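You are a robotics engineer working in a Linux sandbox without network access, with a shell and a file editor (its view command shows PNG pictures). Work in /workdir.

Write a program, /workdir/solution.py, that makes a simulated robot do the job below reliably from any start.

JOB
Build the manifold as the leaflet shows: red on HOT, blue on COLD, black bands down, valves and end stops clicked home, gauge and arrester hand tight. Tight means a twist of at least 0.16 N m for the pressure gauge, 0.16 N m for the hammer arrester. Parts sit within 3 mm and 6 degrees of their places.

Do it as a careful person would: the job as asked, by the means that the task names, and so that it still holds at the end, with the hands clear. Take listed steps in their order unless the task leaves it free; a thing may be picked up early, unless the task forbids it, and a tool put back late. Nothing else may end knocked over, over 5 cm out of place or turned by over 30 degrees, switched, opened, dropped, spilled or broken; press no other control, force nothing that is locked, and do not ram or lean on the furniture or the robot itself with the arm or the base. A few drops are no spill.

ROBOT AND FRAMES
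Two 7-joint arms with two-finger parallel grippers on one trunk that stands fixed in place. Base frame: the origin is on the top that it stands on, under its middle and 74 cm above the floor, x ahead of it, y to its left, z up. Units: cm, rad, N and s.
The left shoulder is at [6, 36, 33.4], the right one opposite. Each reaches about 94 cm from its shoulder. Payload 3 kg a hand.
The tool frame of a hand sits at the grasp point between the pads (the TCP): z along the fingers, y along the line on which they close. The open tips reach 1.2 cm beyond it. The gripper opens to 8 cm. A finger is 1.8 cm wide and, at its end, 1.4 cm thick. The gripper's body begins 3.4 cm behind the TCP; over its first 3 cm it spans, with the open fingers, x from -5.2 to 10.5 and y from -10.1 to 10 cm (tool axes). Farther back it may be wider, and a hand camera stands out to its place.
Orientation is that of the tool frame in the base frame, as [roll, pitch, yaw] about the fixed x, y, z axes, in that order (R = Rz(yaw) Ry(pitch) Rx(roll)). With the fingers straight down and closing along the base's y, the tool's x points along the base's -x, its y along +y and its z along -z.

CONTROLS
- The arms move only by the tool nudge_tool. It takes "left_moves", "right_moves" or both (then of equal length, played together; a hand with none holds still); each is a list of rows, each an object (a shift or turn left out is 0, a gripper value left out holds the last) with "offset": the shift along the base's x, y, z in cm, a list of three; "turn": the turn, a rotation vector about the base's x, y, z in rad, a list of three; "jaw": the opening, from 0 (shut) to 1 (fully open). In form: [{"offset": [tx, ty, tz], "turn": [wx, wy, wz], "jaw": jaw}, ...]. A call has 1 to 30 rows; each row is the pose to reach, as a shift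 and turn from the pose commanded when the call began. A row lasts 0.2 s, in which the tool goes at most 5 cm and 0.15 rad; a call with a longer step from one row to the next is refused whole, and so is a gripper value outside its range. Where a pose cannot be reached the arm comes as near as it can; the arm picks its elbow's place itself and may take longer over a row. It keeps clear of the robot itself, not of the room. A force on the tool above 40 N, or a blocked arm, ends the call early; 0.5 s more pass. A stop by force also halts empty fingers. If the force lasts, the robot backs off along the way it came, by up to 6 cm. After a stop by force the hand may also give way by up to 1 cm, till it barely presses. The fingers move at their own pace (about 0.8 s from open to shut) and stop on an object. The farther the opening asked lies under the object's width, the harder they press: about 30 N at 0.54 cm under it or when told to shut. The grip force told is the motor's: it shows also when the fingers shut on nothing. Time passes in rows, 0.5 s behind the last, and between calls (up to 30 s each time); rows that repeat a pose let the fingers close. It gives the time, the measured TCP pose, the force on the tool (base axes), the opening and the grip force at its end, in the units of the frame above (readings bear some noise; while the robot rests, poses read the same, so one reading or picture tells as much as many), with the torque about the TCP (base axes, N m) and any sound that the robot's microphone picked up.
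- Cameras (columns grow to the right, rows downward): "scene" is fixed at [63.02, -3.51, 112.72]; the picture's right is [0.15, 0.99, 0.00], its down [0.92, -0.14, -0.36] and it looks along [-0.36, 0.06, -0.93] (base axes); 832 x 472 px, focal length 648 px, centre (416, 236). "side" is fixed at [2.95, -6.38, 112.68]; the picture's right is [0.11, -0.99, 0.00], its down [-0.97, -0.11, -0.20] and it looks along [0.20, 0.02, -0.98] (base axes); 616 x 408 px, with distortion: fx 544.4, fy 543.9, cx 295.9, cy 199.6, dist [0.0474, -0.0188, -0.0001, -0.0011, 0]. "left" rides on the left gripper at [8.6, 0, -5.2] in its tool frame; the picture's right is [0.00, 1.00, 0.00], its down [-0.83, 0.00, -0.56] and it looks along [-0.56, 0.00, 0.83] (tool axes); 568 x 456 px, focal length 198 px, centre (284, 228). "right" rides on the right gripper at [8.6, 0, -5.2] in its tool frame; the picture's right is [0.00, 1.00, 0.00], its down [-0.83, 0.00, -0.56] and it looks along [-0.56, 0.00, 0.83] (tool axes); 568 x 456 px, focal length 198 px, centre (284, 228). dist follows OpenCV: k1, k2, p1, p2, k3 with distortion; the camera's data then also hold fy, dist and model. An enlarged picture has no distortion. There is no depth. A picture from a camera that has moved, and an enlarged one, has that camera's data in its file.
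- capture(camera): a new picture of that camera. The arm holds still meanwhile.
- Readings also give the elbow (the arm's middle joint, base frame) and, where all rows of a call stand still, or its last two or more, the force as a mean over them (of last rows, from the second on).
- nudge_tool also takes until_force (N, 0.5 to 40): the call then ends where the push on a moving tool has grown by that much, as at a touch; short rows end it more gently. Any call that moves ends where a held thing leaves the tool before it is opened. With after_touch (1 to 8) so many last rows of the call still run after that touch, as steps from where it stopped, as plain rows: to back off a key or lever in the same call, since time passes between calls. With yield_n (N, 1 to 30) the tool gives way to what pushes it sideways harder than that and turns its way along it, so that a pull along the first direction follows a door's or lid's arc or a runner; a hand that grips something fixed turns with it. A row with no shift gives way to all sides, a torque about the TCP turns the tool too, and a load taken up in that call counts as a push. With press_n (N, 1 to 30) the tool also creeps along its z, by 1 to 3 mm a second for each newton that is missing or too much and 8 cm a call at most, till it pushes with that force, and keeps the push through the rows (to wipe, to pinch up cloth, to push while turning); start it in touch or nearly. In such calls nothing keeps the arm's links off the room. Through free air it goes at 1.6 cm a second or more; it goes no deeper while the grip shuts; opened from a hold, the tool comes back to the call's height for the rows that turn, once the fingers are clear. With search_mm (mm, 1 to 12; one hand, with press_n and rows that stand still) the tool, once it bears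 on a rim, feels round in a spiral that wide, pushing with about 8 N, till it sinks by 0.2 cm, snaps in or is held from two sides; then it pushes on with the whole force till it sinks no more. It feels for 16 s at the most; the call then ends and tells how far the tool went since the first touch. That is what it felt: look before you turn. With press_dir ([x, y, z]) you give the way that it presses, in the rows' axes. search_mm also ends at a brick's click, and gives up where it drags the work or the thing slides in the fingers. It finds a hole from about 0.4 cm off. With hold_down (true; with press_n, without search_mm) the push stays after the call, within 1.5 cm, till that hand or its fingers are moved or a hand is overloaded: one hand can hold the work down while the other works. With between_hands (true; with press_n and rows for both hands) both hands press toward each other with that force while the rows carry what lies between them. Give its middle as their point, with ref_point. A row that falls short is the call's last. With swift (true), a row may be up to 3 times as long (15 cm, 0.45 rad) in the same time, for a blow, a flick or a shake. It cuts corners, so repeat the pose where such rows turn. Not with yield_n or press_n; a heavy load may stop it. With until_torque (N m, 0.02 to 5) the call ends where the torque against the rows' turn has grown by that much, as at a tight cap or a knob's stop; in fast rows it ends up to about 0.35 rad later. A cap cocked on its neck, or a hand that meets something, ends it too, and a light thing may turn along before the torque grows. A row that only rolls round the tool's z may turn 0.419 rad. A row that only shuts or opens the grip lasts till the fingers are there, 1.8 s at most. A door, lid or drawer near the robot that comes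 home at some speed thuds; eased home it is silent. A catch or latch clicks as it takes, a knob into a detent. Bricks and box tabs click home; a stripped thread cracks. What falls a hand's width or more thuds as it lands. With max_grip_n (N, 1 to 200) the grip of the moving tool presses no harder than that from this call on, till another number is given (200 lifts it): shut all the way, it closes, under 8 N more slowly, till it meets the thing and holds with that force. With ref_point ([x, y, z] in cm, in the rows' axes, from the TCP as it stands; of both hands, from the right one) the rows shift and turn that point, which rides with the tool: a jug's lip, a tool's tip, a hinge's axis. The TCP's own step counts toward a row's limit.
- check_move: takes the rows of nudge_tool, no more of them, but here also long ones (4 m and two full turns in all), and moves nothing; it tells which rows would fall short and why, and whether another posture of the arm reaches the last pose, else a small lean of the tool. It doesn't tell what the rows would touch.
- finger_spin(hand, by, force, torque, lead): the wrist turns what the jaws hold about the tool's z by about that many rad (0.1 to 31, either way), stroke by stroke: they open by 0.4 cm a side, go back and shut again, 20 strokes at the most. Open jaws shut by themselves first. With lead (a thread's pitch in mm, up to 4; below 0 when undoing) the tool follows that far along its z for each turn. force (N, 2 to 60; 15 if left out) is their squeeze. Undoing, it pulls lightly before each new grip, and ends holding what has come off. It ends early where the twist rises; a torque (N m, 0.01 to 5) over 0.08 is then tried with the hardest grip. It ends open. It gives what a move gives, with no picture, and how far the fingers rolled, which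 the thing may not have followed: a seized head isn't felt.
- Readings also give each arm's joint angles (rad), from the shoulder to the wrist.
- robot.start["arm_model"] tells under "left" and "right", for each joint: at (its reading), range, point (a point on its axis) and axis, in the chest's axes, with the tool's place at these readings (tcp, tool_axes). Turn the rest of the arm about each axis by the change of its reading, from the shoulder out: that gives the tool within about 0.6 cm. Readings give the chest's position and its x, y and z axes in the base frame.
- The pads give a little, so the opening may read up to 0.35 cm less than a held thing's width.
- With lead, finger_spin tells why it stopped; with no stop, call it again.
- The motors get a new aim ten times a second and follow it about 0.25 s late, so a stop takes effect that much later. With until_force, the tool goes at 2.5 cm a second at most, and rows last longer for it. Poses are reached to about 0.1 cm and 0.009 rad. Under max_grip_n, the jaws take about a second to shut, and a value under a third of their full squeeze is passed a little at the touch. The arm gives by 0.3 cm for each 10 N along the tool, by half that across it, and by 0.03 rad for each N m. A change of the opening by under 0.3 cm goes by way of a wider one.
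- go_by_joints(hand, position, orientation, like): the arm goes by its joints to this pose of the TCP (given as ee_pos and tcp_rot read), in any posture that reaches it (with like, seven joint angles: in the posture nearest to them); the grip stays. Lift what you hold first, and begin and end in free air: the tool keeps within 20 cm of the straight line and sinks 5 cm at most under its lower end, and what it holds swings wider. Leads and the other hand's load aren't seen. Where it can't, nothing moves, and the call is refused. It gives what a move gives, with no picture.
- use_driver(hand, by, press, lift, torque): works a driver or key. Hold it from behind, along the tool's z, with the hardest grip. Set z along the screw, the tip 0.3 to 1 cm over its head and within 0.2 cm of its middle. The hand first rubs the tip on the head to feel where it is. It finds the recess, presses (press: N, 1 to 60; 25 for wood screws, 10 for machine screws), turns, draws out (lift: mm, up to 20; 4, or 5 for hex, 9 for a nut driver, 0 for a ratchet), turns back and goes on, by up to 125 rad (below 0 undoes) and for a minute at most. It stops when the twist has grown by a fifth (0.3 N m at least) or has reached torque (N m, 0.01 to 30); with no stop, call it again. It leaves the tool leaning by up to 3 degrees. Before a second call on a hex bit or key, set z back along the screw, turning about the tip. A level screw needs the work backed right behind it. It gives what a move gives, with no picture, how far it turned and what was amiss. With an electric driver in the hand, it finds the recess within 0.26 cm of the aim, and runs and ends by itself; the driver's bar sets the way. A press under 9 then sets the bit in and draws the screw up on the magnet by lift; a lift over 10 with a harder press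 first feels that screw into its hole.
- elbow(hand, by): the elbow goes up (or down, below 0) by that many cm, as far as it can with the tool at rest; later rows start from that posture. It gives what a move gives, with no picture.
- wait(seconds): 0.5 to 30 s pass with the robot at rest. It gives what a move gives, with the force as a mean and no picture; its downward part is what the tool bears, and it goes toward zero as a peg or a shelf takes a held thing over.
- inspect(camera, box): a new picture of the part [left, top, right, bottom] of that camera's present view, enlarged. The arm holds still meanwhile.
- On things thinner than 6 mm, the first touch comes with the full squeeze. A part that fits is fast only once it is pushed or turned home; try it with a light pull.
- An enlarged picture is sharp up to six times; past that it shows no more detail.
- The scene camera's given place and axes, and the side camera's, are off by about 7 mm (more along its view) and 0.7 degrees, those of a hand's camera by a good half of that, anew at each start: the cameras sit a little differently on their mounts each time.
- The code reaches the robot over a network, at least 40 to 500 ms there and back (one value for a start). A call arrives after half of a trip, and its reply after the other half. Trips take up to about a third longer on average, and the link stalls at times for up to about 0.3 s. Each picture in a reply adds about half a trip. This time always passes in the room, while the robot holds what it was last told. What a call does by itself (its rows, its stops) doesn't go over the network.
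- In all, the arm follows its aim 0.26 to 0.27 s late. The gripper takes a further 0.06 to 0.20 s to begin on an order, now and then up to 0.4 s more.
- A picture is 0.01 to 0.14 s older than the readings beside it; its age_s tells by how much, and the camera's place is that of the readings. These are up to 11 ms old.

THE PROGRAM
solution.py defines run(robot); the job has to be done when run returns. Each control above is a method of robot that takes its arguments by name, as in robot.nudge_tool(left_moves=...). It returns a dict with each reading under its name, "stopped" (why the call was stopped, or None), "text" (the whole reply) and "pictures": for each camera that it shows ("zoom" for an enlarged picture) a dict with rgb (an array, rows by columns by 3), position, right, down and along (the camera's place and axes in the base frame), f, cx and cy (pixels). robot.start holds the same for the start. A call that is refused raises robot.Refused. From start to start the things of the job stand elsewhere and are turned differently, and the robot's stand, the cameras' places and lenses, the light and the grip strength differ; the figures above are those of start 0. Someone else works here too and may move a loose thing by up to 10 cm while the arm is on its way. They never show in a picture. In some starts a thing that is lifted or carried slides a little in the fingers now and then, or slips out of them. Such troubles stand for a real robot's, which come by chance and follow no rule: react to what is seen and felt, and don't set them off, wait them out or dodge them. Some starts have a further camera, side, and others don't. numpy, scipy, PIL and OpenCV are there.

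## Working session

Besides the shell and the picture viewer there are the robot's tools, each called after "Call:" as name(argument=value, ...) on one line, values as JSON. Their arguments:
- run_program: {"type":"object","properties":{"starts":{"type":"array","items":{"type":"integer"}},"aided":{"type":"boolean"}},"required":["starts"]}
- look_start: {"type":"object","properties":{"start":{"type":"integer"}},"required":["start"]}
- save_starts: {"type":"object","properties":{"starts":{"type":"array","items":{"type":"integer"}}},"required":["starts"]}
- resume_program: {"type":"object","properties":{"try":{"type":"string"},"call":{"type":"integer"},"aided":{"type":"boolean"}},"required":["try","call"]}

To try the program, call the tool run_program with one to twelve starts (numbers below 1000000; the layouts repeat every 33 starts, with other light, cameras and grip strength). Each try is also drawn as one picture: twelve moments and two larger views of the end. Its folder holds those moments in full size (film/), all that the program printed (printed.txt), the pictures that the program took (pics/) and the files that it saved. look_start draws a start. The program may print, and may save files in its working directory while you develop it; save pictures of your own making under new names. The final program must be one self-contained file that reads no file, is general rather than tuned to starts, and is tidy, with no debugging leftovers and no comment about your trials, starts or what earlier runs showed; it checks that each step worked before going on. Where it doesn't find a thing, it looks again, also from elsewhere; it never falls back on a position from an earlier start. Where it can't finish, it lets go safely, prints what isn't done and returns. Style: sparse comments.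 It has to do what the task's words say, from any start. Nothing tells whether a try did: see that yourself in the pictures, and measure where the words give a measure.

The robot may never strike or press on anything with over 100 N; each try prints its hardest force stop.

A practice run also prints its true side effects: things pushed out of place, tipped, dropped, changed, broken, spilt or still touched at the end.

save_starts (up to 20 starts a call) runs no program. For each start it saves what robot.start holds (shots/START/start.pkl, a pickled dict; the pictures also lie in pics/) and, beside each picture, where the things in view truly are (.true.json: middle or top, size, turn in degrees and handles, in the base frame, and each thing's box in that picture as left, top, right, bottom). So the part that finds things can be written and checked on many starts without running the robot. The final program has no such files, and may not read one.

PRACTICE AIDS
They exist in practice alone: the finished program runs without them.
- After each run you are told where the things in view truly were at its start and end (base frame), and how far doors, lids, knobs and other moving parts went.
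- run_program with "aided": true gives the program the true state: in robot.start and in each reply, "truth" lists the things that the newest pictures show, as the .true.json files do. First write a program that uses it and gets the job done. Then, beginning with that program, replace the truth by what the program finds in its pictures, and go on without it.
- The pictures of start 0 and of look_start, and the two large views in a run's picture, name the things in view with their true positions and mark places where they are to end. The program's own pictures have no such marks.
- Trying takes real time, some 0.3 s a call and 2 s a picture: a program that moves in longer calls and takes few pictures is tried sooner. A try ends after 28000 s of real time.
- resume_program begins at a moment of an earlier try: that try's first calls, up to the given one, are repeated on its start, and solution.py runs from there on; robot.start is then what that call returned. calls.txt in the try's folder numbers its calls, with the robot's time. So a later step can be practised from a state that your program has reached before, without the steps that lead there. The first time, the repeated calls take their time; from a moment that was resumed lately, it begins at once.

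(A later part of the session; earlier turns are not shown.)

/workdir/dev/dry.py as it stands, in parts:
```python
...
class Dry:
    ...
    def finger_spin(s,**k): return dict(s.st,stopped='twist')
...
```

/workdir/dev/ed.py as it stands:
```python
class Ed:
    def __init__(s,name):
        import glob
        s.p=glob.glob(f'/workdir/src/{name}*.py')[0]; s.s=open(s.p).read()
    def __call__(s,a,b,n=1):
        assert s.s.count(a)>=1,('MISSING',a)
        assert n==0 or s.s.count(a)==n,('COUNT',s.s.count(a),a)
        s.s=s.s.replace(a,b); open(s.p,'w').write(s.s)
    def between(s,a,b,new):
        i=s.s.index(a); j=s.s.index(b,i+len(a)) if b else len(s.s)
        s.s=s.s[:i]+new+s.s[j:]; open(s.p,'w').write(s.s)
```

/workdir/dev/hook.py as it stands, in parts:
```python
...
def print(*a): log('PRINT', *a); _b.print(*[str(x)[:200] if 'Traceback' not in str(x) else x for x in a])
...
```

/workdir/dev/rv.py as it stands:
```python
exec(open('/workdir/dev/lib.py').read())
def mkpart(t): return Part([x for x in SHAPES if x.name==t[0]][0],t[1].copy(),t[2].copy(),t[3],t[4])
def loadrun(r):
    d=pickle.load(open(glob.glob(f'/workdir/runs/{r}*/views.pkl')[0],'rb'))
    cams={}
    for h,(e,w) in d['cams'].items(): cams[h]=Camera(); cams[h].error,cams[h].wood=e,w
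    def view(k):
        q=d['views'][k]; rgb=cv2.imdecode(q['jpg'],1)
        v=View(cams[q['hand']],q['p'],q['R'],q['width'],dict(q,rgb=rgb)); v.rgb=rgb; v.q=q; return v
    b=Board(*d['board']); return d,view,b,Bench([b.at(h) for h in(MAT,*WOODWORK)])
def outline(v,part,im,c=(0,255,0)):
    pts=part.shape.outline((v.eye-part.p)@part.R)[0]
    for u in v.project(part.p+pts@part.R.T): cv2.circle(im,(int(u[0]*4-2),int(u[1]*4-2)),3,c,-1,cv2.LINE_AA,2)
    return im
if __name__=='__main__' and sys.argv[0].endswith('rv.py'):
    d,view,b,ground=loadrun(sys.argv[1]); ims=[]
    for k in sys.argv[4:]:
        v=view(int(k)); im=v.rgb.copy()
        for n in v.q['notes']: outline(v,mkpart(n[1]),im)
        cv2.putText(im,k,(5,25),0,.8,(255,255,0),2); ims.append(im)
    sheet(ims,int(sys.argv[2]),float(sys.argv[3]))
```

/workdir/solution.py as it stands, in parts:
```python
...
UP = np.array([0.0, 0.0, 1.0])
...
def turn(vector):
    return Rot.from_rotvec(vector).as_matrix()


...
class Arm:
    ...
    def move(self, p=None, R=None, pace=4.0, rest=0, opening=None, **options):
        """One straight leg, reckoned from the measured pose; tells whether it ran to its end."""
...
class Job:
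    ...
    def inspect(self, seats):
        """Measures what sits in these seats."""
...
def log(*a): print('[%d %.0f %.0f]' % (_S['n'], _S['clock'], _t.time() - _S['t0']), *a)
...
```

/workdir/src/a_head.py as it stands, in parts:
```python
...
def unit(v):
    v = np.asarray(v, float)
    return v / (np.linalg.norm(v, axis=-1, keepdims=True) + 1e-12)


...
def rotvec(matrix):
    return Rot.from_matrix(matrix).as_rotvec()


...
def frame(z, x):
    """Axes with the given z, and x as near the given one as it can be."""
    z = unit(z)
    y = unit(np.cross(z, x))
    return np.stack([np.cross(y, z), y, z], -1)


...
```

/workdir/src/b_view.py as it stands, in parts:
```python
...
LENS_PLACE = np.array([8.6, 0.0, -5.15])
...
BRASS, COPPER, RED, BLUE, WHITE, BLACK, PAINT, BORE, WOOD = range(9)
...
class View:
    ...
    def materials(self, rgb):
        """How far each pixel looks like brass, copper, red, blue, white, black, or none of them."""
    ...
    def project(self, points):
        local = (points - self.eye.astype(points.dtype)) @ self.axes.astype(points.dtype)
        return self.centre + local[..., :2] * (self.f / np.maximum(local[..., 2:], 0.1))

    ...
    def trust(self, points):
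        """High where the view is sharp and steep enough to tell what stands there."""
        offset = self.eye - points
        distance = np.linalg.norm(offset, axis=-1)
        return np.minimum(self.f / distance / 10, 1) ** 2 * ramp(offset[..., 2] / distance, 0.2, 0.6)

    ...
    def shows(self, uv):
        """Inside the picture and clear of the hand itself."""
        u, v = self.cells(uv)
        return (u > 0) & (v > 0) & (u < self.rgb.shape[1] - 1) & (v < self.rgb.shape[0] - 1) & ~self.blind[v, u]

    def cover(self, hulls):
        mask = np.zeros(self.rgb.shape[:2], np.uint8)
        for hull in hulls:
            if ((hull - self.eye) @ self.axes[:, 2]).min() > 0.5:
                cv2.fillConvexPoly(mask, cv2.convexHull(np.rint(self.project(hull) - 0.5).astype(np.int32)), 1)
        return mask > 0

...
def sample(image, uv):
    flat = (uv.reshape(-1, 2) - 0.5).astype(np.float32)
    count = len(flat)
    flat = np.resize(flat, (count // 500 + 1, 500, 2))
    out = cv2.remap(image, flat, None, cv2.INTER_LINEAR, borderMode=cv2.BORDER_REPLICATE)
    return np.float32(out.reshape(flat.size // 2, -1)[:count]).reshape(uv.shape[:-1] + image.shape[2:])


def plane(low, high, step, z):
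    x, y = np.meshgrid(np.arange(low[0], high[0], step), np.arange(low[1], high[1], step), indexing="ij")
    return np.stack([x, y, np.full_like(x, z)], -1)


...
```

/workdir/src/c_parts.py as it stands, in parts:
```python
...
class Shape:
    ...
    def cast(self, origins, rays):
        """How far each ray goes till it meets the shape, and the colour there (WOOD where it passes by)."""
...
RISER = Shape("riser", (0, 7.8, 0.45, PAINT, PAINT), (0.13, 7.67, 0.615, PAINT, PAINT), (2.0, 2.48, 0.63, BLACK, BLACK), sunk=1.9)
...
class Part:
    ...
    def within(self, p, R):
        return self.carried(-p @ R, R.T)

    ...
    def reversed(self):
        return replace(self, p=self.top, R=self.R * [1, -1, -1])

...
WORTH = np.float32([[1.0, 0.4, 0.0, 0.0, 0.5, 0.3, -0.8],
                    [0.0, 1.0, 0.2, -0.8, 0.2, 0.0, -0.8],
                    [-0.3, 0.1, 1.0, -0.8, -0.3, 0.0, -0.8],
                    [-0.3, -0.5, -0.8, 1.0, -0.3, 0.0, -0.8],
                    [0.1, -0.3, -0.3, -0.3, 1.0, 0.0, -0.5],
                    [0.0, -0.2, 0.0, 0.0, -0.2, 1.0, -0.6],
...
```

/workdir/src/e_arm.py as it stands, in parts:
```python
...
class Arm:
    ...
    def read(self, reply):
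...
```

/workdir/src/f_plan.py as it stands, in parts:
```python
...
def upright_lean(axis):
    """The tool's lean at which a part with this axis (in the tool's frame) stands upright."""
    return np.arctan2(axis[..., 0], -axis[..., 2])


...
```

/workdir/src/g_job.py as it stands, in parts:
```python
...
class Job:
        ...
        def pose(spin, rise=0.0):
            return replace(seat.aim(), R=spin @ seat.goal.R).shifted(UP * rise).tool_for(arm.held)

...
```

```bash
cd /workdir && cut -c1-200 runs/029_start6/printed.txt | grep -v "joints" | sed -n '2,12p' ; cut -c1-200 runs/029_start6/printed.txt | grep -v "joints" | awk -F'[][ ]' '($2>=850 && $2<=928) || $2==""' | grep -v "cannot follow" | head -30
```

```text
[106 176 165] search 32.50,-1.49,0.00 60 views 0 23 [1, 1, 6, 6, 6] missing []
[108 192 184] GRASP left gau(41.99,26.48,0.90 m0.85) y-1.05 l0.00 cost 0.9 open 6.2
[117 208 198]   held gau(-0.00,0.00,4.44 ax 0.01,-0.00,-1.00 m0.68) w 4.94
[124 215 209]   hold v26 True d -0.02,0.02,-0.16 -0.06,-0.58,-0.00 m0.91 y-1.52 l0.01
[131 226 220]   SEARCH 27.72,12.91,12.38 0.40,0.60,0.40
[132 232 234]   stopped: stopped in row 11 (left hand): it sank and bears again, or is held from two sides; the commanded pose is now the measured one
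[132 232 234]   start_in gauge on COLD True -0.15,-0.16,0.38 F -0.94,0.44,7.03
[137 377 435]   stopped: the twist at the wrist rose to the torque asked for
[142 384 450]   tight True 27.48,12.84,11.62 -0.01,0.02,-0.01,-0.01,0.03,0.00,0.00,0.01,-0.03,0.23,0.31,-0.03
[146 390 454] GRASP left arr(47.30,38.12,0.90 m0.80) y-0.70 l0.00 cost 0.1 open 4.0
[156 407 466]   held arr(0.02,0.00,8.26 ax 0.00,-0.00,-1.00 m0.79) w 2.73
[859 1609 2014]   held end(-1.17,0.00,1.34 ax 0.68,-0.00,-0.73 m0.94) w 2.22
[866 1618 2027]   hold v102 True d -0.92,-0.00,0.28 0.00,-1.35,0.00 m0.96 y-0.55 l0.74
[871 1627 2040]   start_in end stop 2 on COLD True 0.06,0.11,1.06 F -0.45,-0.20,-0.28
[876 1634 2059]   unload from 0.52,-1.00,22.28 foot 28.00,-1.31,18.67
[881 1641 2077]   heard thud
[882 1643 2080]   NOT FAST
[895 1658 2096] inspect v105 end stop 2 on COLD False None
[904 1671 2111] GRASP right end(13.63,-17.32,-0.70 m0.64) y0.52 l0.45 cost 6.5 open 3.5
[908 1677 2116]   confirm v106 0.34,0.02,0.00 m0.74
[928 1702 2138] search 13.63,-17.32,2.00 14 views 107 3 [0, 0, 0, 0, 1] end(12.71,-17.15,0.89 ax 1.00,-0.08,0.02 m0.73) missing ['end stop 2 on COLD', 'end stop 3 on COLD']
```

```bash
cd /workdir && python3 dev/rv.py 029_start6 3 0.8 100 101 102 103 106 123
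```

```text
(no output)
```

View /workdir/v/a.png

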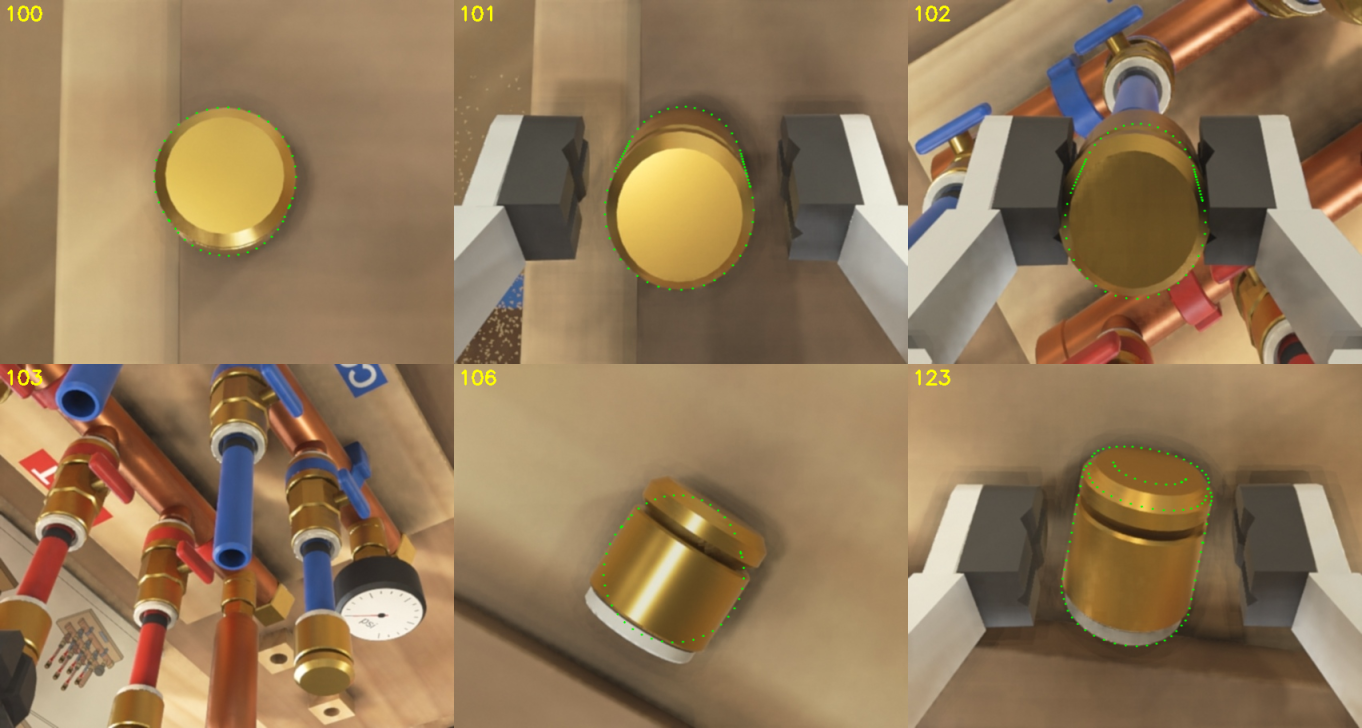

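```bash
cd /workdir
cat > /tmp/t.py <<'E'

def run(robot):
    import cv2
    ims=[]
    r=robot.start
    print(r['left_ee_pos'],r['left_tcp_rot'],r['left_contact_force'],r['left_width'])
    for k in range(6):
        r=robot.finger_spin(hand='left',by=1.05,lead=1.4,torque=0.27)
        print(k,r['clock'],r['left_ee_pos'],r['left_tcp_rot'],r['left_contact_force'],r['left_width'],r.get('stopped'),r.get('heard'),[ (a,b) for a,b in r.items() if 'roll' in a or 'spin' in a or 'turn' in a])
        ims.append(robot.inspect(camera='left',box=[134,140,434,380])['pictures']['zoom']['rgb'])
    cv2.imwrite('s.png',np.vstack([np.hstack(ims[:3]),np.hstack(ims[3:])])[:,:,::-1])
E
cat src/a_head.py /tmp/t.py > solution.py; grep -c "heard snap" runs/029_start{3,8,9,10}/printed.txt
```

```text
runs/029_start3/printed.txt:12
runs/029_start8/printed.txt:12
runs/029_start9/printed.txt:12
runs/029_start10/printed.txt:12
```

Call:
resume_program(try="029_start2", call=122)

```text
start 2: the program ran to its end; ended at 260 s after 12 calls; force stops 0; side effects: none; picture: runs/030_start2/film.png
truly, at the start (base frame, cm): red riser pipe middle [50.0, -34.5, 4.8], turned -90.0 degrees; blue riser pipe middle [50.0, -27.5, 4.8], turned -90.0 degrees; blue riser pipe middle [50.0, -20.5, 4.8], turned -90.0 degrees; red riser pipe middle [42.5, -34.5, 4.8], turned -90.0 degrees; blue riser pipe middle [42.5, -27.5, 4.8], turned -90.0 degrees; red riser pipe middle [42.5, -20.5, 4.8], turned -90.0 degrees; red stop valve middle [27.1, 40.2, 3.9], turned -124.0 degrees; blue stop valve middle [28.5, 32.0, 3.9], turned -90.0 degrees; blue stop valve middle [28.5, 25.0, 3.9], turned -90.0 degrees; red stop valve middle [35.7, 40.7, 3.9], turned -156.0 degrees; blue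 stop valve middle [36.0, 32.0, 3.9], turned -90.0 degrees; red stop valve middle [36.0, 25.0, 3.9], turned -90.0 degrees; push-fit end stop middle [27.5, -20.5, 2.2], turned -90.0 degrees; push-fit end stop middle [31.6, -27.9, 2.2], turned -84.0 degrees; push-fit end stop middle [24.2, -33.6, 2.2], turned 24.0 degrees; push-fit end stop middle [36.9, -16.9, 2.2], turned 152.0 degrees
truly, at the end (base frame, cm): red riser pipe middle [50.0, -34.5, 4.8], turned -90.0 degrees; blue riser pipe middle [50.0, -27.5, 4.8], turned -90.0 degrees; blue riser pipe middle [50.0, -20.5, 4.8], turned -90.0 degrees; red riser pipe middle [42.5, -34.5, 4.8], turned -90.0 degrees; blue riser pipe middle [42.5, -27.5, 4.8], turned -90.0 degrees; red riser pipe middle [42.5, -20.5, 4.8], turned -90.0 degrees; red stop valve middle [27.2, 40.2, 3.9], turned -124.0 degrees; blue stop valve middle [28.5, 32.0, 3.9], turned -90.0 degrees; blue stop valve middle [28.5, 25.0, 3.9], turned -90.0 degrees; red stop valve middle [35.7, 40.7, 3.9], turned -156.0 degrees; blue stop valve middle [36.0, 32.0, 3.9], turned -90.0 degrees; red stop valve middle [36.0, 25.0, 3.9], turned -90.0 degrees; push-fit end stop middle [27.5, -20.5, 2.2], turned -90.0 degrees; push-fit end stop middle [31.6, -27.9, 2.2], turned -84.0 degrees; push-fit end stop middle [24.2, -33.6, 2.2], turned 24.0 degrees; push-fit end stop middle [36.9, -16.9, 2.2], turned 152.0 degrees
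[32.74, 12.88, 12.4] [3.14, -0.007, 1.625] [-3.0, -0.8, 0.1] 4.78
0 189.5 [32.95, 13.02, 12.48] [-3.133, -0.005, 0.58] [0.8, -0.1, -0.1] 7.34 None None [('fingers rolled', 1.047)]
1 197.7 [33.0, 12.67, 12.47] [-3.135, 0.0, -0.473] [0.6, 0.2, -1.2] 7.31 None None [('fingers rolled', 1.047)]
2 213.0 [32.91, 12.65, 12.51] [-3.134, 0.0, -0.735] [-0.4, -0.3, 0.1] 7.25 None None [('fingers rolled', 1.047)]
3 228.6 [32.79, 12.83, 12.49] [-3.136, 0.0, -0.822] [1.1, 0.5, 0.2] 7.55 None None [('fingers rolled', 1.047)]
4 244.4 [32.73, 12.79, 12.47] [-3.137, 0.0, -0.801] [-0.1, -0.2, 0.2] 7.44 None None [('fingers rolled', 1.047)]
5 260.2 [32.71, 12.81, 12.49] [-3.138, -0.005, -0.782] [-1.2, -0.2, 0.3] 7.45 None None [('fingers rolled', 1.047)]
```

```bash
cd /workdir && python3 -c "
import cv2
im=cv2.imread('runs/030_start2/s.png'); print(im.shape); cv2.imwrite('v/a.png',cv2.resize(im,None,fx=.7,fy=.7,interpolation=cv2.INTER_AREA))"
```

```text
(912, 1704, 3)
```

View /workdir/v/a.png

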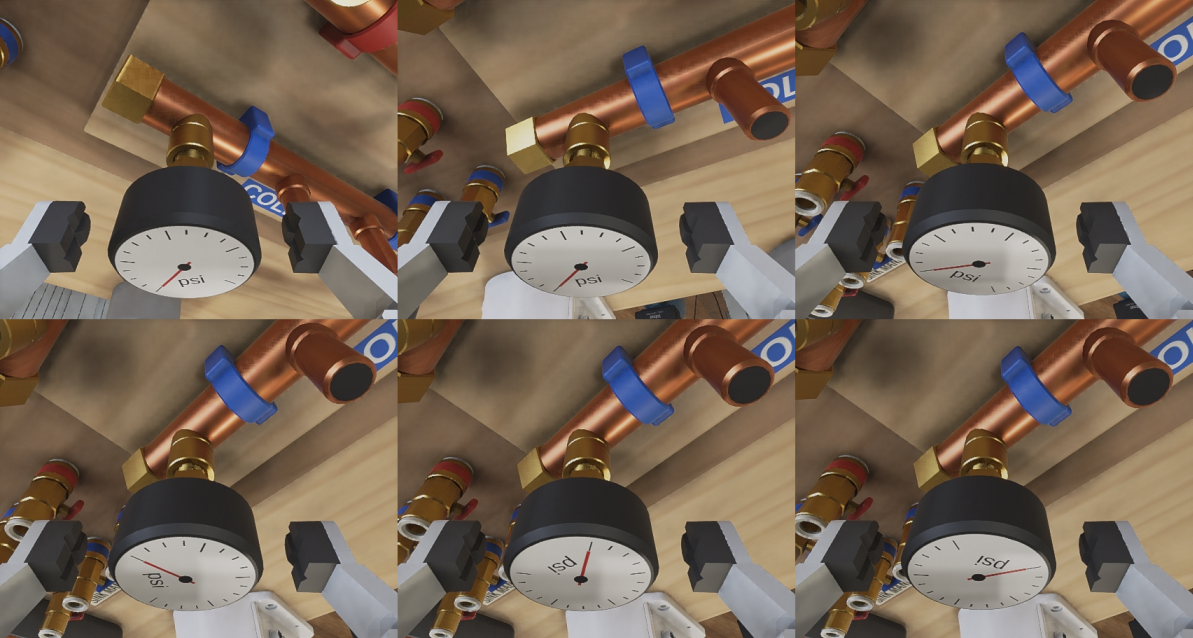

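```bash
cd /workdir && cat > /tmp/t.py <<'E'

def run(robot):
    a=Arm(robot,'left'); np.set_printoptions(precision=2,suppress=True)
    def st(t): print(t,a.p,a.force,a.moment,a.width,a.stopped[:60],a.heard)
    st('start')
    for k in range(4):
        a.move(a.p+np.clip(a.force*[.015,.015,0],-.2,.2),rest=2)
    st('unloaded')
    for k in range(6):
        a.move(rest=5,press_n=3,press_dir=[0,0,-1]); z=a.p[2]
        a.move(R=turn(-UP*(0.0 if k==0 else 0.15 if k<3 else .6))@a.R,rest=2,press_n=3,press_dir=[0,0,-1]); st('turn')
        a.move(a.p+UP*.35,pace=.1,rest=2); st(' pull')
        a.move(a.p-UP*.3,pace=.1,rest=2)
E
cat src/[a-y]_*.py /tmp/t.py > solution.py
```

```text
(no output)
```

Call:
resume_program(try="029_start2", call=122)

```text
start 2: the program ran to its end; ended at 232 s after 28 calls; force stops 0; side effects: mf gauge is still touched; picture: runs/031_start2/film.png
truly, at the start (base frame, cm): red riser pipe middle [50.0, -34.5, 4.8], turned -90.0 degrees; blue riser pipe middle [50.0, -27.5, 4.8], turned -90.0 degrees; blue riser pipe middle [50.0, -20.5, 4.8], turned -90.0 degrees; red riser pipe middle [42.5, -34.5, 4.8], turned -90.0 degrees; blue riser pipe middle [42.5, -27.5, 4.8], turned -90.0 degrees; red riser pipe middle [42.5, -20.5, 4.8], turned -90.0 degrees; red stop valve middle [27.1, 40.2, 3.9], turned -124.0 degrees; blue stop valve middle [28.5, 32.0, 3.9], turned -90.0 degrees; blue stop valve middle [28.5, 25.0, 3.9], turned -90.0 degrees; red stop valve middle [35.7, 40.7, 3.9], turned -156.0 degrees; blue stop valve middle [36.0, 32.0, 3.9], turned -90.0 degrees; red stop valve middle [36.0, 25.0, 3.9], turned -90.0 degrees; push-fit end stop middle [27.5, -20.5, 2.2], turned -90.0 degrees; push-fit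 end stop middle [31.6, -27.9, 2.2], turned -84.0 degrees; push-fit end stop middle [24.2, -33.6, 2.2], turned 24.0 degrees; push-fit end stop middle [36.9, -16.9, 2.2], turned 152.0 degrees
truly, at the end (base frame, cm): red riser pipe middle [50.0, -34.5, 4.8], turned -90.0 degrees; blue riser pipe middle [50.0, -27.5, 4.8], turned -90.0 degrees; blue riser pipe middle [50.0, -20.5, 4.8], turned -90.0 degrees; red riser pipe middle [42.5, -34.5, 4.8], turned -90.0 degrees; blue riser pipe middle [42.5, -27.5, 4.8], turned -90.0 degrees; red riser pipe middle [42.5, -20.5, 4.8], turned -90.0 degrees; red stop valve middle [27.2, 40.2, 3.9], turned -124.0 degrees; blue stop valve middle [28.5, 32.0, 3.9], turned -90.0 degrees; blue stop valve middle [28.5, 25.0, 3.9], turned -90.0 degrees; red stop valve middle [35.7, 40.7, 3.9], turned -156.0 degrees; blue stop valve middle [36.0, 32.0, 3.9], turned -90.0 degrees; red stop valve middle [36.0, 25.0, 3.9], turned -90.0 degrees; push-fit end stop middle [27.5, -20.5, 2.2], turned -90.0 degrees; push-fit end stop middle [31.6, -27.9, 2.2], turned -84.0 degrees; push-fit end stop middle [24.2, -33.6, 2.2], turned 24.0 degrees; push-fit end stop middle [36.9, -16.9, 2.2], turned 152.0 degrees
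start [32.74 12.88 12.4 ] [-3.  -0.8  0.1] [-0.05  0.09 -0.02] 4.78 stopped in row 7 (left hand): the force on the tool changed  
unloaded [32.73 12.91 12.43] [-0.08  0.07 -0.86] [ 0.02 -0.03  0.01] 4.78  
turn [32.69 12.91 12.13] [-3.64  1.37  3.51] [-0.05  0.62  0.03] 4.82  
 pull [32.64 13.01 12.19] [-1.88  1.12 -4.42] [-0.17  0.23  0.02] 4.82  
turn [32.68 12.92 12.17] [-2.42  5.52  0.73] [0.11 0.02 0.04] 4.81  
 pull [32.74 12.89 12.37] [-1.77  2.46 -1.14] [0.1  0.08 0.01] 4.81  
turn [32.66 12.9  12.11] [-4.63  8.62  3.74] [ 0.03 -0.46 -0.06] 4.8  
 pull [32.68 12.93 12.21] [-2.15  3.76 -8.53] [ 0.08  0.02 -0.01] 4.79  
turn [32.65 12.88 12.08] [-3.89  5.02  1.76] [0.19 0.04 0.02] 4.8  
 pull [32.57 12.84 12.12] [  0.33   0.16 -10.67] [0.25 0.13 0.  ] 4.8  
turn [32.6  12.86 12.07] [-7.38  5.68  1.94] [-0.07  0.07  0.01] 4.8  
 pull [32.58 12.82 12.13] [-2.19  4.2  -8.61] [ 0.06  0.01 -0.01] 4.79  
turn [32.64 12.84 12.05] [-3.69  6.49  2.82] [0.04 0.03 0.01] 4.8  
 pull [32.57 12.78 12.1 ] [-2.92  5.84 -7.28] [ 0.   -0.02  0.06] 4.8
```

```bash
cd /workdir
cat > dev/t_hold.py <<'E'
exec(open('/workdir/dev/rv.py').read())
rows={}
for s in range(11):
    d,view,b,ground=loadrun(f'029_start{s}/'[:-1]+'' ) if False else loadrun(f'029_start{s}')
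    for k,q in enumerate(d['views']):
        for n in q['notes']:
            if n[0]=='hold':
                a,bb=mkpart(n[1]).within(q['p'],q['R']),mkpart(n[2]).within(q['p'],q['R'])
                los=unit(bb.middle-LENS_PLACE); perp=np.cross([0,1,0],los); dm=a.middle-bb.middle
                rows.setdefault(a.shape.name,[]).append((s,k,upright_lean(bb.R[:,2]),dm@los,dm@perp,np.degrees(rotvec(a.R@bb.R.T))[1],a.match))
for n,r in rows.items():
    r=np.array(r); print(n,len(r),'los %.2f sd %.2f  perp %.2f sd %.2f  rot %.2f sd %.2f'%tuple(x for c in(3,4,5) for x in(np.median(r[:,c]),r[:,c].std())))
    for x in r[(abs(r[:,3])>.6)|(abs(r[:,4])>.2)|(abs(r[:,5])>3)|(r[:,6]<.6)]: print('    s%d v%d lean %.2f los %.2f perp %.2f rot %.1f m%.2f'%tuple(x))
E
sed -i "s#glob.glob(f'/workdir/runs/{r}\*/views.pkl')\[0\]#sorted(glob.glob(f'/workdir/runs/{r}/views.pkl')+glob.glob(f'/workdir/runs/{r}_*/views.pkl'))[0]#" dev/rv.py; timeout 300 python3 dev/t_hold.py
```

```text
gauge 13 los 0.16 sd 0.12  perp -0.01 sd 0.06  rot -0.07 sd 0.68
    s0 v54 lean -1.32 los -0.12 perp 0.10 rot 1.9 m0.40
arrester 10 los 0.09 sd 0.16  perp -0.02 sd 0.10  rot -0.53 sd 1.26
    s8 v35 lean -0.00 los -0.20 perp -0.22 rot 0.4 m0.81
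valve 54 los 0.02 sd 0.16  perp 0.05 sd 0.06  rot -0.06 sd 0.67
    s3 v46 lean 0.00 los 0.26 perp 0.32 rot 1.1 m0.94
    s6 v56 lean 0.59 los 0.78 perp 0.19 rot -0.1 m0.92
riser 57 los 0.00 sd 0.14  perp 0.01 sd 0.19  rot 0.18 sd 0.77
    s3 v88 lean -0.00 los 0.42 perp 0.63 rot 0.6 m0.97
    s3 v91 lean -0.00 los 0.21 perp 0.27 rot 0.3 m0.95
    s3 v94 lean -0.00 los 0.73 perp 0.96 rot 0.2 m0.92
    s5 v69 lean 0.00 los 0.40 perp 0.90 rot 5.3 m0.63
    s5 v90 lean -1.27 los 0.01 perp 0.24 rot -0.9 m0.93
end stop 64 los 0.07 sd 0.17  perp 0.00 sd 0.06  rot -0.56 sd 0.97
    s4 v102 lean -0.16 los -0.13 perp -0.29 rot -1.0 m0.80
    s4 v108 lean -0.76 los 0.03 perp 0.04 rot 1.3 m0.52
    s4 v109 lean -0.78 los 0.08 perp -0.04 rot -1.1 m0.40
    s6 v102 lean 0.75 los 0.92 perp -0.22 rot -1.3 m0.96
    s8 v125 lean 0.76 los 0.05 perp -0.15 rot -3.9 m1.00
```

```bash
cd /workdir && python3 - <<'E'
exec(open('/workdir/dev/ed.py').read())
e=Ed('c_')
e('''def behind_part(hull, part, view):''','''def likeness(poses, views, others):
    """For rival poses of one thing, how well the colours in the views agree with each (at best 1)."""
    first, totals, area = poses[0], np.zeros(len(poses)), 1e-9
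    reach = np.hypot(first.shape.length / 2, first.shape.radius) + max(np.linalg.norm(pose.middle - first.middle) for pose in poses)
    grid = plane((-reach, -reach), (reach, reach), first.shape.radius / 14, 0).reshape(-1, 3)
    for view in views:
        points = first.middle + grid @ frame(view.eye - first.middle, [0.8, 0.6, 0.013]).T
        uv = view.project(points)
        clear = view.shows(uv) & (sample(hiding(first, view, others), uv) == 0)
        points, says = points[clear], view.materials(sample(view.rgb, uv)[clear]) @ WORTH.T
        says[:, WOOD] = 0
        colours = np.array([pose.shape.cast((view.eye - pose.p) @ pose.R, (points - view.eye) @ pose.R)[1] for pose in poses])
        totals += view.trust(first.middle) * says[np.arange(len(says)), colours].sum(1)
        area += view.trust(first.middle) * (colours != WOOD).sum(1).max()
    return totals / area


def hiding(part, view, others):
    return view.cover([hull for hull in others if not behind_part(hull, part, view)]).view(np.uint8)


def behind_part(hull, part, view):''')
e("hidden = [view.cover([hull for hull in others if not behind_part(hull, part, view)]).view(np.uint8) for view in views]","hidden = [hiding(part, view, others) for view in views]")
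E
cat > dev/t_like.py <<'E'
exec(open('/workdir/dev/rv.py').read())
rows={}
for r in sys.argv[1:]:
    d,view,b,ground=loadrun(r)
    for k,q in enumerate(d['views']):
        for n in q['notes']:
            if n[0] in('hold','confirm'):
                p=mkpart(n[1]); v=view(k)
                l=likeness([p,p.reversed()],[v],[])
                rows.setdefault((p.shape.name,n[0]),[]).append((r,k,p.match,l[0],l[0]-l[1],p.R[2,2]))
for n,r in sorted(rows.items()):
    a=np.array([x[2:] for x in r]); print(n,len(r),'like',np.quantile(a[:,1],[.05,.5,.95]),'vs reversed',np.quantile(a[:,2],[.05,.5,.95]))
    print('     ',*['%s v%d m%.2f L%.2f d%.2f z%.1f|'%(x[0][9:],*x[1:]) for x in r if x[3]<.45 or (x[4]<0.01 and n[0] in('riser','end stop'))][:24])
E
timeout 500 python3 dev/t_like.py 029_start{0,1,2,3,4,5,6,7,8,9,10}
```

```text
('arrester', 'confirm') 20 like [0.619 0.788 0.914] vs reversed [0.25  0.293 0.346]
     
('arrester', 'hold') 10 like [0.808 0.867 0.926] vs reversed [0.223 0.255 0.287]
     
('end stop', 'confirm') 109 like [0.452 0.802 0.935] vs reversed [-0.114  0.353  0.586]
      1 v105 m1.00 L0.24 d-0.05 z1.0| 1 v106 m0.86 L0.43 d0.00 z1.0| 1 v109 m1.00 L0.35 d0.29 z1.0| 3 v108 m0.96 L0.44 d-0.00 z1.0| 4 v101 m0.90 L-0.08 d0.18 z1.0| 4 v106 m0.82 L0.77 d-0.07 z0.0| 4 v107 m0.72 L0.79 d-0.03 z0.2| 4 v110 m1.00 L0.61 d-0.13 z1.0| 4 v111 m0.99 L0.53 d-0.06 z1.0| 4 v114 m1.00 L0.60 d-0.10 z1.0| 4 v115 m1.00 L0.53 d-0.06 z1.0| 4 v118 m1.00 L0.60 d-0.11 z1.0| 4 v119 m0.99 L0.55 d-0.05 z1.0| 4 v122 m1.00 L0.60 d-0.11 z1.0| 4 v123 m0.98 L0.54 d-0.05 z1.0| 4 v126 m1.00 L0.60 d-0.11 z1.0| 4 v127 m0.99 L0.54 d-0.06 z1.0| 4 v130 m1.00 L0.60 d-0.11 z1.0| 4 v131 m0.99 L0.55 d-0.06 z1.0| 4 v134 m1.00 L0.60 d-0.11 z1.0| 4 v135 m0.99 L0.55 d-0.06 z1.0| 4 v138 m1.00 L0.61 d-0.11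 z1.0| 4 v139 m1.00 L0.54 d-0.06 z1.0| 4 v142 m1.00 L0.60 d-0.12 z1.0|
('end stop', 'hold') 64 like [0.563 0.814 0.927] vs reversed [-0.129  0.284  0.542]
      3 v118 m0.89 L0.00 d0.00 z1.0| 4 v102 m0.80 L0.55 d-0.00 z1.0| 4 v108 m0.52 L0.00 d0.00 z1.0| 4 v109 m0.40 L0.00 d0.00 z1.0| 4 v112 m0.84 L0.69 d-0.13 z1.0| 4 v113 m0.89 L0.62 d-0.03 z1.0| 4 v116 m0.83 L0.69 d-0.13 z1.0| 4 v117 m1.00 L0.63 d-0.03 z1.0| 4 v120 m0.75 L0.69 d-0.13 z1.0| 4 v121 m0.97 L0.62 d-0.03 z1.0| 4 v124 m0.82 L0.69 d-0.13 z1.0| 4 v125 m1.00 L0.63 d-0.03 z1.0| 4 v128 m0.76 L0.70 d-0.13 z1.0| 4 v129 m1.00 L0.62 d-0.03 z1.0| 4 v132 m0.83 L0.70 d-0.13 z1.0| 4 v133 m1.00 L0.63 d-0.03 z1.0| 4 v136 m0.94 L0.68 d-0.13 z1.0| 4 v137 m1.00 L0.63 d-0.03 z1.0| 4 v140 m0.92 L0.70 d-0.13 z1.0| 4 v141 m0.97 L0.63 d-0.03 z1.0| 4 v144 m0.87 L0.70 d-0.13 z1.0| 4 v145 m1.00 L0.63 d-0.02 z1.0| 4 v148 m0.76 L0.69 d-0.13 z1.0| 4 v149 m1.00 L0.63 d-0.03 z1.0|
('gauge', 'confirm') 42 like [0.004 0.897 0.933] vs reversed [0.138 0.731 0.837]
      0 v24 m0.55 L-0.34 d0.15 z1.0| 0 v59 m0.98 L0.00 d0.00 z0.0| 3 v23 m1.00 L0.07 d0.14 z0.0| 3 v24 m0.98 L0.00 d0.00 z0.0|
('gauge', 'hold') 13 like [0.698 0.932 0.951] vs reversed [0.654 0.698 0.974]
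     
('riser', 'confirm') 122 like [0.664 0.749 0.801] vs reversed [0.072 0.093 0.106]
     
('riser', 'hold') 57 like [0.728 0.969 0.981] vs reversed [0.078 0.094 0.106]
      5 v96 m0.96 L0.00 d0.00 z1.0|
('valve', 'confirm') 116 like [0.326 0.594 0.727] vs reversed [0.14  0.192 0.299]
      1 v60 m0.85 L0.38 d0.19 z1.0| 1 v71 m0.89 L0.42 d0.21 z1.0| 1 v75 m0.86 L0.32 d0.20 z1.0| 3 v64 m0.93 L0.37 d0.24 z1.0| 4 v43 m0.85 L0.38 d0.20 z1.0| 4 v58 m0.92 L0.44 d0.18 z1.0| 5 v43 m0.89 L0.33 d0.17 z1.0| 5 v58 m0.95 L0.41 d0.20 z1.0| 6 v54 m0.89 L0.41 d0.19 z1.0| 6 v58 m0.86 L0.29 d0.16 z1.0| 7 v48 m0.94 L0.40 d0.20 z1.0| 7 v55 m0.89 L0.37 d0.20 z1.0| 7 v58 m0.94 L0.39 d0.18 z1.0| 8 v48 m0.84 L0.36 d0.20 z1.0| 8 v64 m0.84 L0.32 d0.22 z1.0| 9 v48 m0.90 L0.30 d0.17 z1.0| 9 v63 m0.90 L0.26 d0.18 z1.0| 10 v48 m0.87 L0.33 d0.16 z1.0| 10 v55 m0.82 L0.33 d0.21 z1.0| 10 v59 m0.87 L0.36 d0.17 z1.0| 10 v63 m0.83 L0.26 d0.19 z1.0|
('valve', 'hold') 54 like [0.297 0.549 0.808] vs reversed [0.101 0.178 0.287]
      1 v62 m0.73 L0.41 d0.14 z1.0| 1 v73 m0.76 L0.37 d0.14 z1.0| 3 v66 m0.89 L0.30 d0.15 z1.0| 4 v45 m0.84 L0.41 d0.15 z1.0| 5 v60 m0.91 L0.43 d0.13 z1.0| 6 v56 m0.92 L0.42 d0.12 z1.0| 7 v61 m0.85 L0.45 d0.15 z1.0| 7 v70 m0.93 L0.44 d0.05 z1.0| 8 v50 m0.71 L0.32 d0.17 z1.0| 9 v50 m0.74 L0.29 d0.13 z1.0| 9 v65 m0.79 L0.45 d0.10 z1.0| 10 v50 m0.73 L0.34 d0.10 z1.0| 10 v57 m0.74 L0.42 d0.16 z1.0| 10 v61 m0.77 L0.29 d0.11 z1.0| 10 v65 m0.77 L0.27 d0.12 z1.0|
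```

```bash
cd /workdir && python3 - <<'E'
exec(open('/workdir/dev/ed.py').read())
e=Ed('c_')
e.between("def likeness(","def hiding(",'''def likeness(poses, views, others):
    """For rival poses of one thing: how well the colours in the views agree with each, and how plainly its white
    collet or black band stands out from the rest."""
    first, seen, colours, weights = poses[0], [], [], []
    reach = np.hypot(first.shape.length / 2, first.shape.radius) + max(np.linalg.norm(pose.middle - first.middle) for pose in poses)
    grid = plane((-reach, -reach), (reach, reach), first.shape.radius / 14, 0).reshape(-1, 3)
    for view in views:
        points = first.middle + grid @ frame(view.eye - first.middle, [0.8, 0.6, 0.013]).T
        uv = view.project(points)
        clear = view.shows(uv) & (sample(hiding(first, view, others), uv) == 0)
        seen.append(view.materials(sample(view.rgb, uv)[clear]))
        colours.append([pose.shape.cast((view.eye - pose.p) @ pose.R, (points[clear] - view.eye) @ pose.R)[1] for pose in poses])
        weights.append(np.full(clear.sum(), min(view.f / np.linalg.norm(view.eye - first.middle), 20) ** 2))
    shares = (np.hstack(colours)[..., None] == np.arange(WOOD)) * np.concatenate(weights)[:, None]
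    sums, areas = shares.transpose(0, 2, 1) @ np.concatenate(seen), shares.sum(1)
    whole = areas.sum(1).max() + 1e-9
    mark = BLACK if first.shape is RISER else WHITE
    marked = sums[..., mark] / (areas + 0.01 * whole)
    return (sums * WORTH[:WOOD]).sum((1, 2)) / whole, marked[:, mark] - np.delete(marked, mark, 1).max(1)


''')
E
cat > dev/t_like.py <<'E'
exec(open('/workdir/dev/rv.py').read())
rows={}
for r in sys.argv[1:]:
    d,view,b,ground=loadrun(r)
    for k,q in enumerate(d['views']):
        if r=='029_start4' and k>116: break
        for n in q['notes']:
            if n[0] in('hold','confirm') and n[1][0] in ('riser','end stop','gauge'):
                p=mkpart(n[1]); v=view(k)
                l,c=likeness([p,p.reversed()],[v],[])
                rows.setdefault((p.shape.name,n[0]),[]).append((r,k,p.match,l[0],c[0],c[1],p.R[2,2]))
for n,r in sorted(rows.items()):
    a=np.array([x[2:] for x in r]); print(n,len(r),'like',np.quantile(a[:,1],[.05,.5,.95]),'contrast',np.quantile(a[:,2],[.05,.5,.95]),np.quantile(a[:,3],[.05,.5,.9]))
    print('     ',*['%s v%d m%.2f L%.2f c%.2f/%.2f z%.1f|'%(x[0][9:],*x[1:]) for x in r if x[3]<.45 or x[5]>.05 or (x[6]<.5 and n[0]!='gauge')][:30])
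E
timeout 500 python3 dev/t_like.py 029_start{0,1,2,3,4,5,6,7,8,9,10}
```

```text
('end stop', 'confirm') 91 like [0.437 0.835 0.941] contrast [-0.102  0.     0.493] [-0.083  0.     0.06 ]
      1 v105 m1.00 L0.24 c-0.10/0.03 z1.0| 1 v106 m0.86 L0.43 c-0.02/0.06 z1.0| 1 v109 m1.00 L0.35 c0.00/0.00 z1.0| 3 v108 m0.96 L0.44 c0.22/0.10 z1.0| 3 v113 m0.86 L0.80 c0.75/-0.12 z0.1| 3 v114 m0.87 L0.80 c0.64/-0.14 z0.0| 3 v116 m1.00 L0.78 c0.76/-0.07 z-0.1| 3 v117 m0.98 L0.79 c0.73/-0.11 z-0.1| 4 v101 m0.90 L-0.08 c-0.00/-0.00 z1.0| 4 v106 m0.82 L0.77 c-0.11/0.47 z0.0| 4 v107 m0.72 L0.79 c-0.00/0.00 z0.2| 4 v110 m1.00 L0.61 c-0.30/0.73 z1.0| 4 v111 m0.99 L0.53 c-0.05/0.16 z1.0| 4 v114 m1.00 L0.60 c-0.28/0.69 z1.0| 4 v115 m1.00 L0.53 c-0.05/0.18 z1.0| 6 v89 m0.87 L0.14 c-0.21/-0.30 z1.0| 6 v122 m0.65 L0.76 c-0.10/0.85 z0.1| 6 v123 m0.65 L0.65 c-0.05/0.63 z0.0| 9 v102 m1.00 L0.49 c-0.11/0.10 z1.0|
('end stop', 'hold') 45 like [0.637 0.863 0.928] contrast [-0.07   0.213  0.716] [-0.068  0.     0.039]
      3 v115 m1.00 L0.73 c0.47/-0.05 z0.0| 4 v112 m0.84 L0.69 c-0.23/0.74 z1.0| 4 v113 m0.89 L0.62 c-0.07/0.23 z1.0| 4 v116 m0.83 L0.69 c-0.18/0.72 z1.0|
('gauge', 'confirm') 42 like [0.105 0.902 0.944] contrast [-0.021  0.89   0.935] [-0.901 -0.51  -0.039]
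      0 v24 m0.55 L-0.34 c0.32/-0.17 z1.0| 3 v23 m1.00 L0.07 c0.13/-0.03 z0.0| 3 v24 m0.98 L-0.27 c0.02/-0.05 z0.0|
('gauge', 'hold') 13 like [0.698 0.932 0.951] contrast [-0.004  0.889  0.93 ] [-0.944 -0.446 -0.078]
     
('riser', 'confirm') 122 like [0.664 0.749 0.801] contrast [0.464 0.633 0.714] [-0.176 -0.075 -0.013]
      5 v88 m0.86 L0.97 c0.84/-0.08 z-0.0| 5 v89 m0.89 L0.94 c0.82/-0.08 z-0.0| 5 v91 m0.91 L0.62 c0.58/-0.05 z-0.0| 5 v92 m0.92 L0.69 c0.55/-0.09 z0.0| 5 v94 m0.91 L0.62 c0.59/-0.05 z-0.0| 5 v95 m0.88 L0.67 c0.48/0.35 z-0.0|
('riser', 'hold') 57 like [0.728 0.969 0.981] contrast [0.49  0.599 0.669] [-0.154 -0.048 -0.036]
      5 v90 m0.93 L0.68 c0.51/-0.13 z0.0| 5 v93 m0.94 L0.61 c0.41/-0.01 z0.0| 5 v96 m0.96 L0.64 c0.59/0.55 z1.0|
```

```bash
cd /workdir && for s in 5 7; do grep -v "joints\|cannot follow" runs/029_start$s/printed.txt | cut -c1-170 | grep "track\|start_in \(gau\|arr\)\|tight\|SEARCH\|hold v[23]" | head -11; echo; done; grep -h "track" runs/029_start{1,3,4,6,8,9,10}/printed.txt | awk '{split($5,a,","); if (a[1]*a[1]+a[2]*a[2]>.02) print}' | tr '\n' ' '; echo; grep -v "joints\|cannot follow" runs/029_start5/printed.txt | cut -c1-170 | grep -A9 "hold v69" ; grep -v "joints\|cannot follow" runs/029_start5/printed.txt | cut -c1-170 | grep -B1 "^[a-z]"
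```

```text
[125 197 194]   hold v26 True d 0.00,0.00,-0.15 -0.08,-0.05,0.00 m0.95 y-1.61 l-0.00
[132 207 206]   SEARCH 27.71,12.77,12.23 -0.40,-1.10,-0.20
[133 212 217]   start_in gauge on COLD True -0.11,-0.10,0.37 F -0.32,-0.21,7.51
[142 354 431]   tight True 27.57,12.88,11.03 0.00,-0.01,-0.02,-0.03,-0.01,0.00,0.01,-0.03,0.02,0.20,0.30,-0.01
[160 378 460]   track -0.06,0.06,0.00 0.0003
[161 378 461]   hold v30 True d 0.16,0.00,-0.16 -0.00,1.66,0.00 m0.89 y-1.43 l0.00
[168 388 471]   SEARCH 37.30,12.90,16.11 0.10,0.00,-0.50
[169 406 511]   start_in arrester on HOT True -0.43,0.35,0.34 F -0.30,0.03,6.80
[179 541 697]   tight True 36.80,13.52,14.95 -0.01,-0.01,0.01,0.01,0.02,-0.03,0.03,0.27,0.22,0.18,0.47,0.00
[194 558 709]   track 0.04,0.61,-0.00 0.0356
[211 581 730]   track -0.01,0.05,0.00 0.0362

[126 222 195]   hold v26 True d -0.20,0.00,0.11 -0.02,-0.26,-0.00 m0.96 y-1.60 l-0.00
[133 234 208]   start_in gauge on COLD True -0.02,-0.05,0.79 F -0.61,-0.23,0.15
[166 424 440]   tight True 27.64,12.80,11.60 0.03,-0.05,0.02,0.00,0.02,-0.01,0.02,0.01,0.00,0.29,0.24,0.03
[185 454 467]   track -0.03,-0.03,0.00 0.0013
[186 454 468]   hold v35 True d 0.10,-0.01,-0.17 0.03,1.13,-0.00 m0.86 y-1.42 l0.01
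[193 466 478]   SEARCH 37.18,12.79,16.14 -0.70,0.10,-0.10
[194 484 515]   start_in arrester on HOT True -0.25,0.31,0.37 F -0.28,-0.61,7.05
[202 616 685]   tight True 37.00,13.43,14.87 -0.01,0.02,-0.01,0.01,0.02,0.00,0.03,0.01,0.00,0.25,0.28,0.01
[216 633 696]   track 0.18,0.66,0.00 0.0352
[238 667 729]   SEARCH 37.19,6.00,15.37 0.30,1.90,0.90
[355 845 979]   track -0.01,-0.04,0.00 0.0327

[181 583 696]   track 0.03,0.17,-0.00 0.0099 [162 414 473]   track -0.16,-0.02,0.00 0.0026 [207 540 675]   track 0.06,0.21,-0.00 0.0147 
[536 1010 1351]   hold v69 True d 0.68,-0.00,0.91 -0.00,5.35,0.00 m0.63 y1.66 l0.00
[543 1020 1392]   start_in riser 2 on HOT True -0.14,-0.04,1.05 F -0.08,-0.15,-0.31
[555 1035 1412]   unload from 0.20,0.10,-0.15 foot 37.38,-0.81,10.53
[558 1038 1416] GRASP right rris(37.50,-34.52,0.90 m0.91) y0.87 l0.15 cost 0.5 open 2.5
[566 1050 1423]   held rris(-0.97,-0.00,6.62 ax 0.16,-0.00,-0.99 m0.93) w 1.19
[572 1057 1430]   hold v72 True d 0.03,-0.01,-0.05 0.02,-0.20,0.00 m0.89 y1.58 l0.16
[579 1066 1437]   SEARCH 37.69,-7.68,20.20 0.80,-0.50,0.30
[580 1070 1442]   stopped: stopped in row 11 (right hand): it sank and bears again, or is held from two sides; the commanded pose is now the measured one
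[580 1070 1443]   start_in riser 3 on HOT True 0.06,-0.08,0.05 F -1.09,-0.83,5.02
[582 1072 1447]   unload from -1.98,-1.97,10.73 foot 37.69,-7.80,11.89
```

```bash
cd /workdir
python3 dev/rv.py 029_start5 3 0.7 68 69 70 && cp v/a.png v/b.png && python3 dev/rv.py 029_start3 3 0.7 23 24 94 && python3 -c "
import cv2,numpy as np
cv2.imwrite('v/a.png',np.vstack([cv2.imread('v/b.png'),cv2.imread('v/a.png')]))"; grep -v "joints\|cannot follow" runs/029_start5/printed.txt | cut -c1-170 | awk -F'[][ ]' '$2>=582 && $2<=720' | grep "inspect\|search\|GRASP\|put\|heard" | head -20
```

```text
[600 1089 1467] inspect v75 riser 1 on HOT True d -0.06,0.05,-0.04 r -0.14,-0.06,-0.00 m0.98 | T -0.02,-0.03,0.05 y-34 t0
[600 1089 1467] inspect v75 riser 2 on HOT False None
[600 1089 1467] inspect v75 riser 3 on HOT True d -0.03,-0.05,-0.01 r -0.14,-0.05,0.00 m0.91 | T 0.00,-0.04,0.05 y-48 t0
[659 1164 1525] search 32.50,-1.48,0.00 60 views 76 12 [0, 0, 0, 4, 6] rris(41.91,-4.00,3.51 ax 0.53,0.85,-0.00 m0.86) missing []
[661 1175 1537] GRASP left rris(41.91,-4.00,3.51 ax 0.53,0.85,-0.00 m0.86) y0.81 l0.30 cost 27.6 open 3.8
[681 1210 1565]   put rris(29.49,31.79,1.53 ax 0.26,-0.97,0.00 m0.89) y-1.31 l0.31
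[682 1210 1572] GRASP left rris(29.49,31.79,1.53 ax 0.26,-0.97,0.00 m0.89) y-1.31 l0.50 cost 10.3 open 2.5
[705 1244 1593]   put rris(29.49,33.79,1.53 ax 0.26,-0.97,0.00 m0.92) y-1.31 l0.54
[706 1244 1596] GRASP left rris(29.49,33.79,1.53 ax 0.26,-0.97,0.00 m0.92) y-1.31 l0.50 cost 10.2 open 2.5
```

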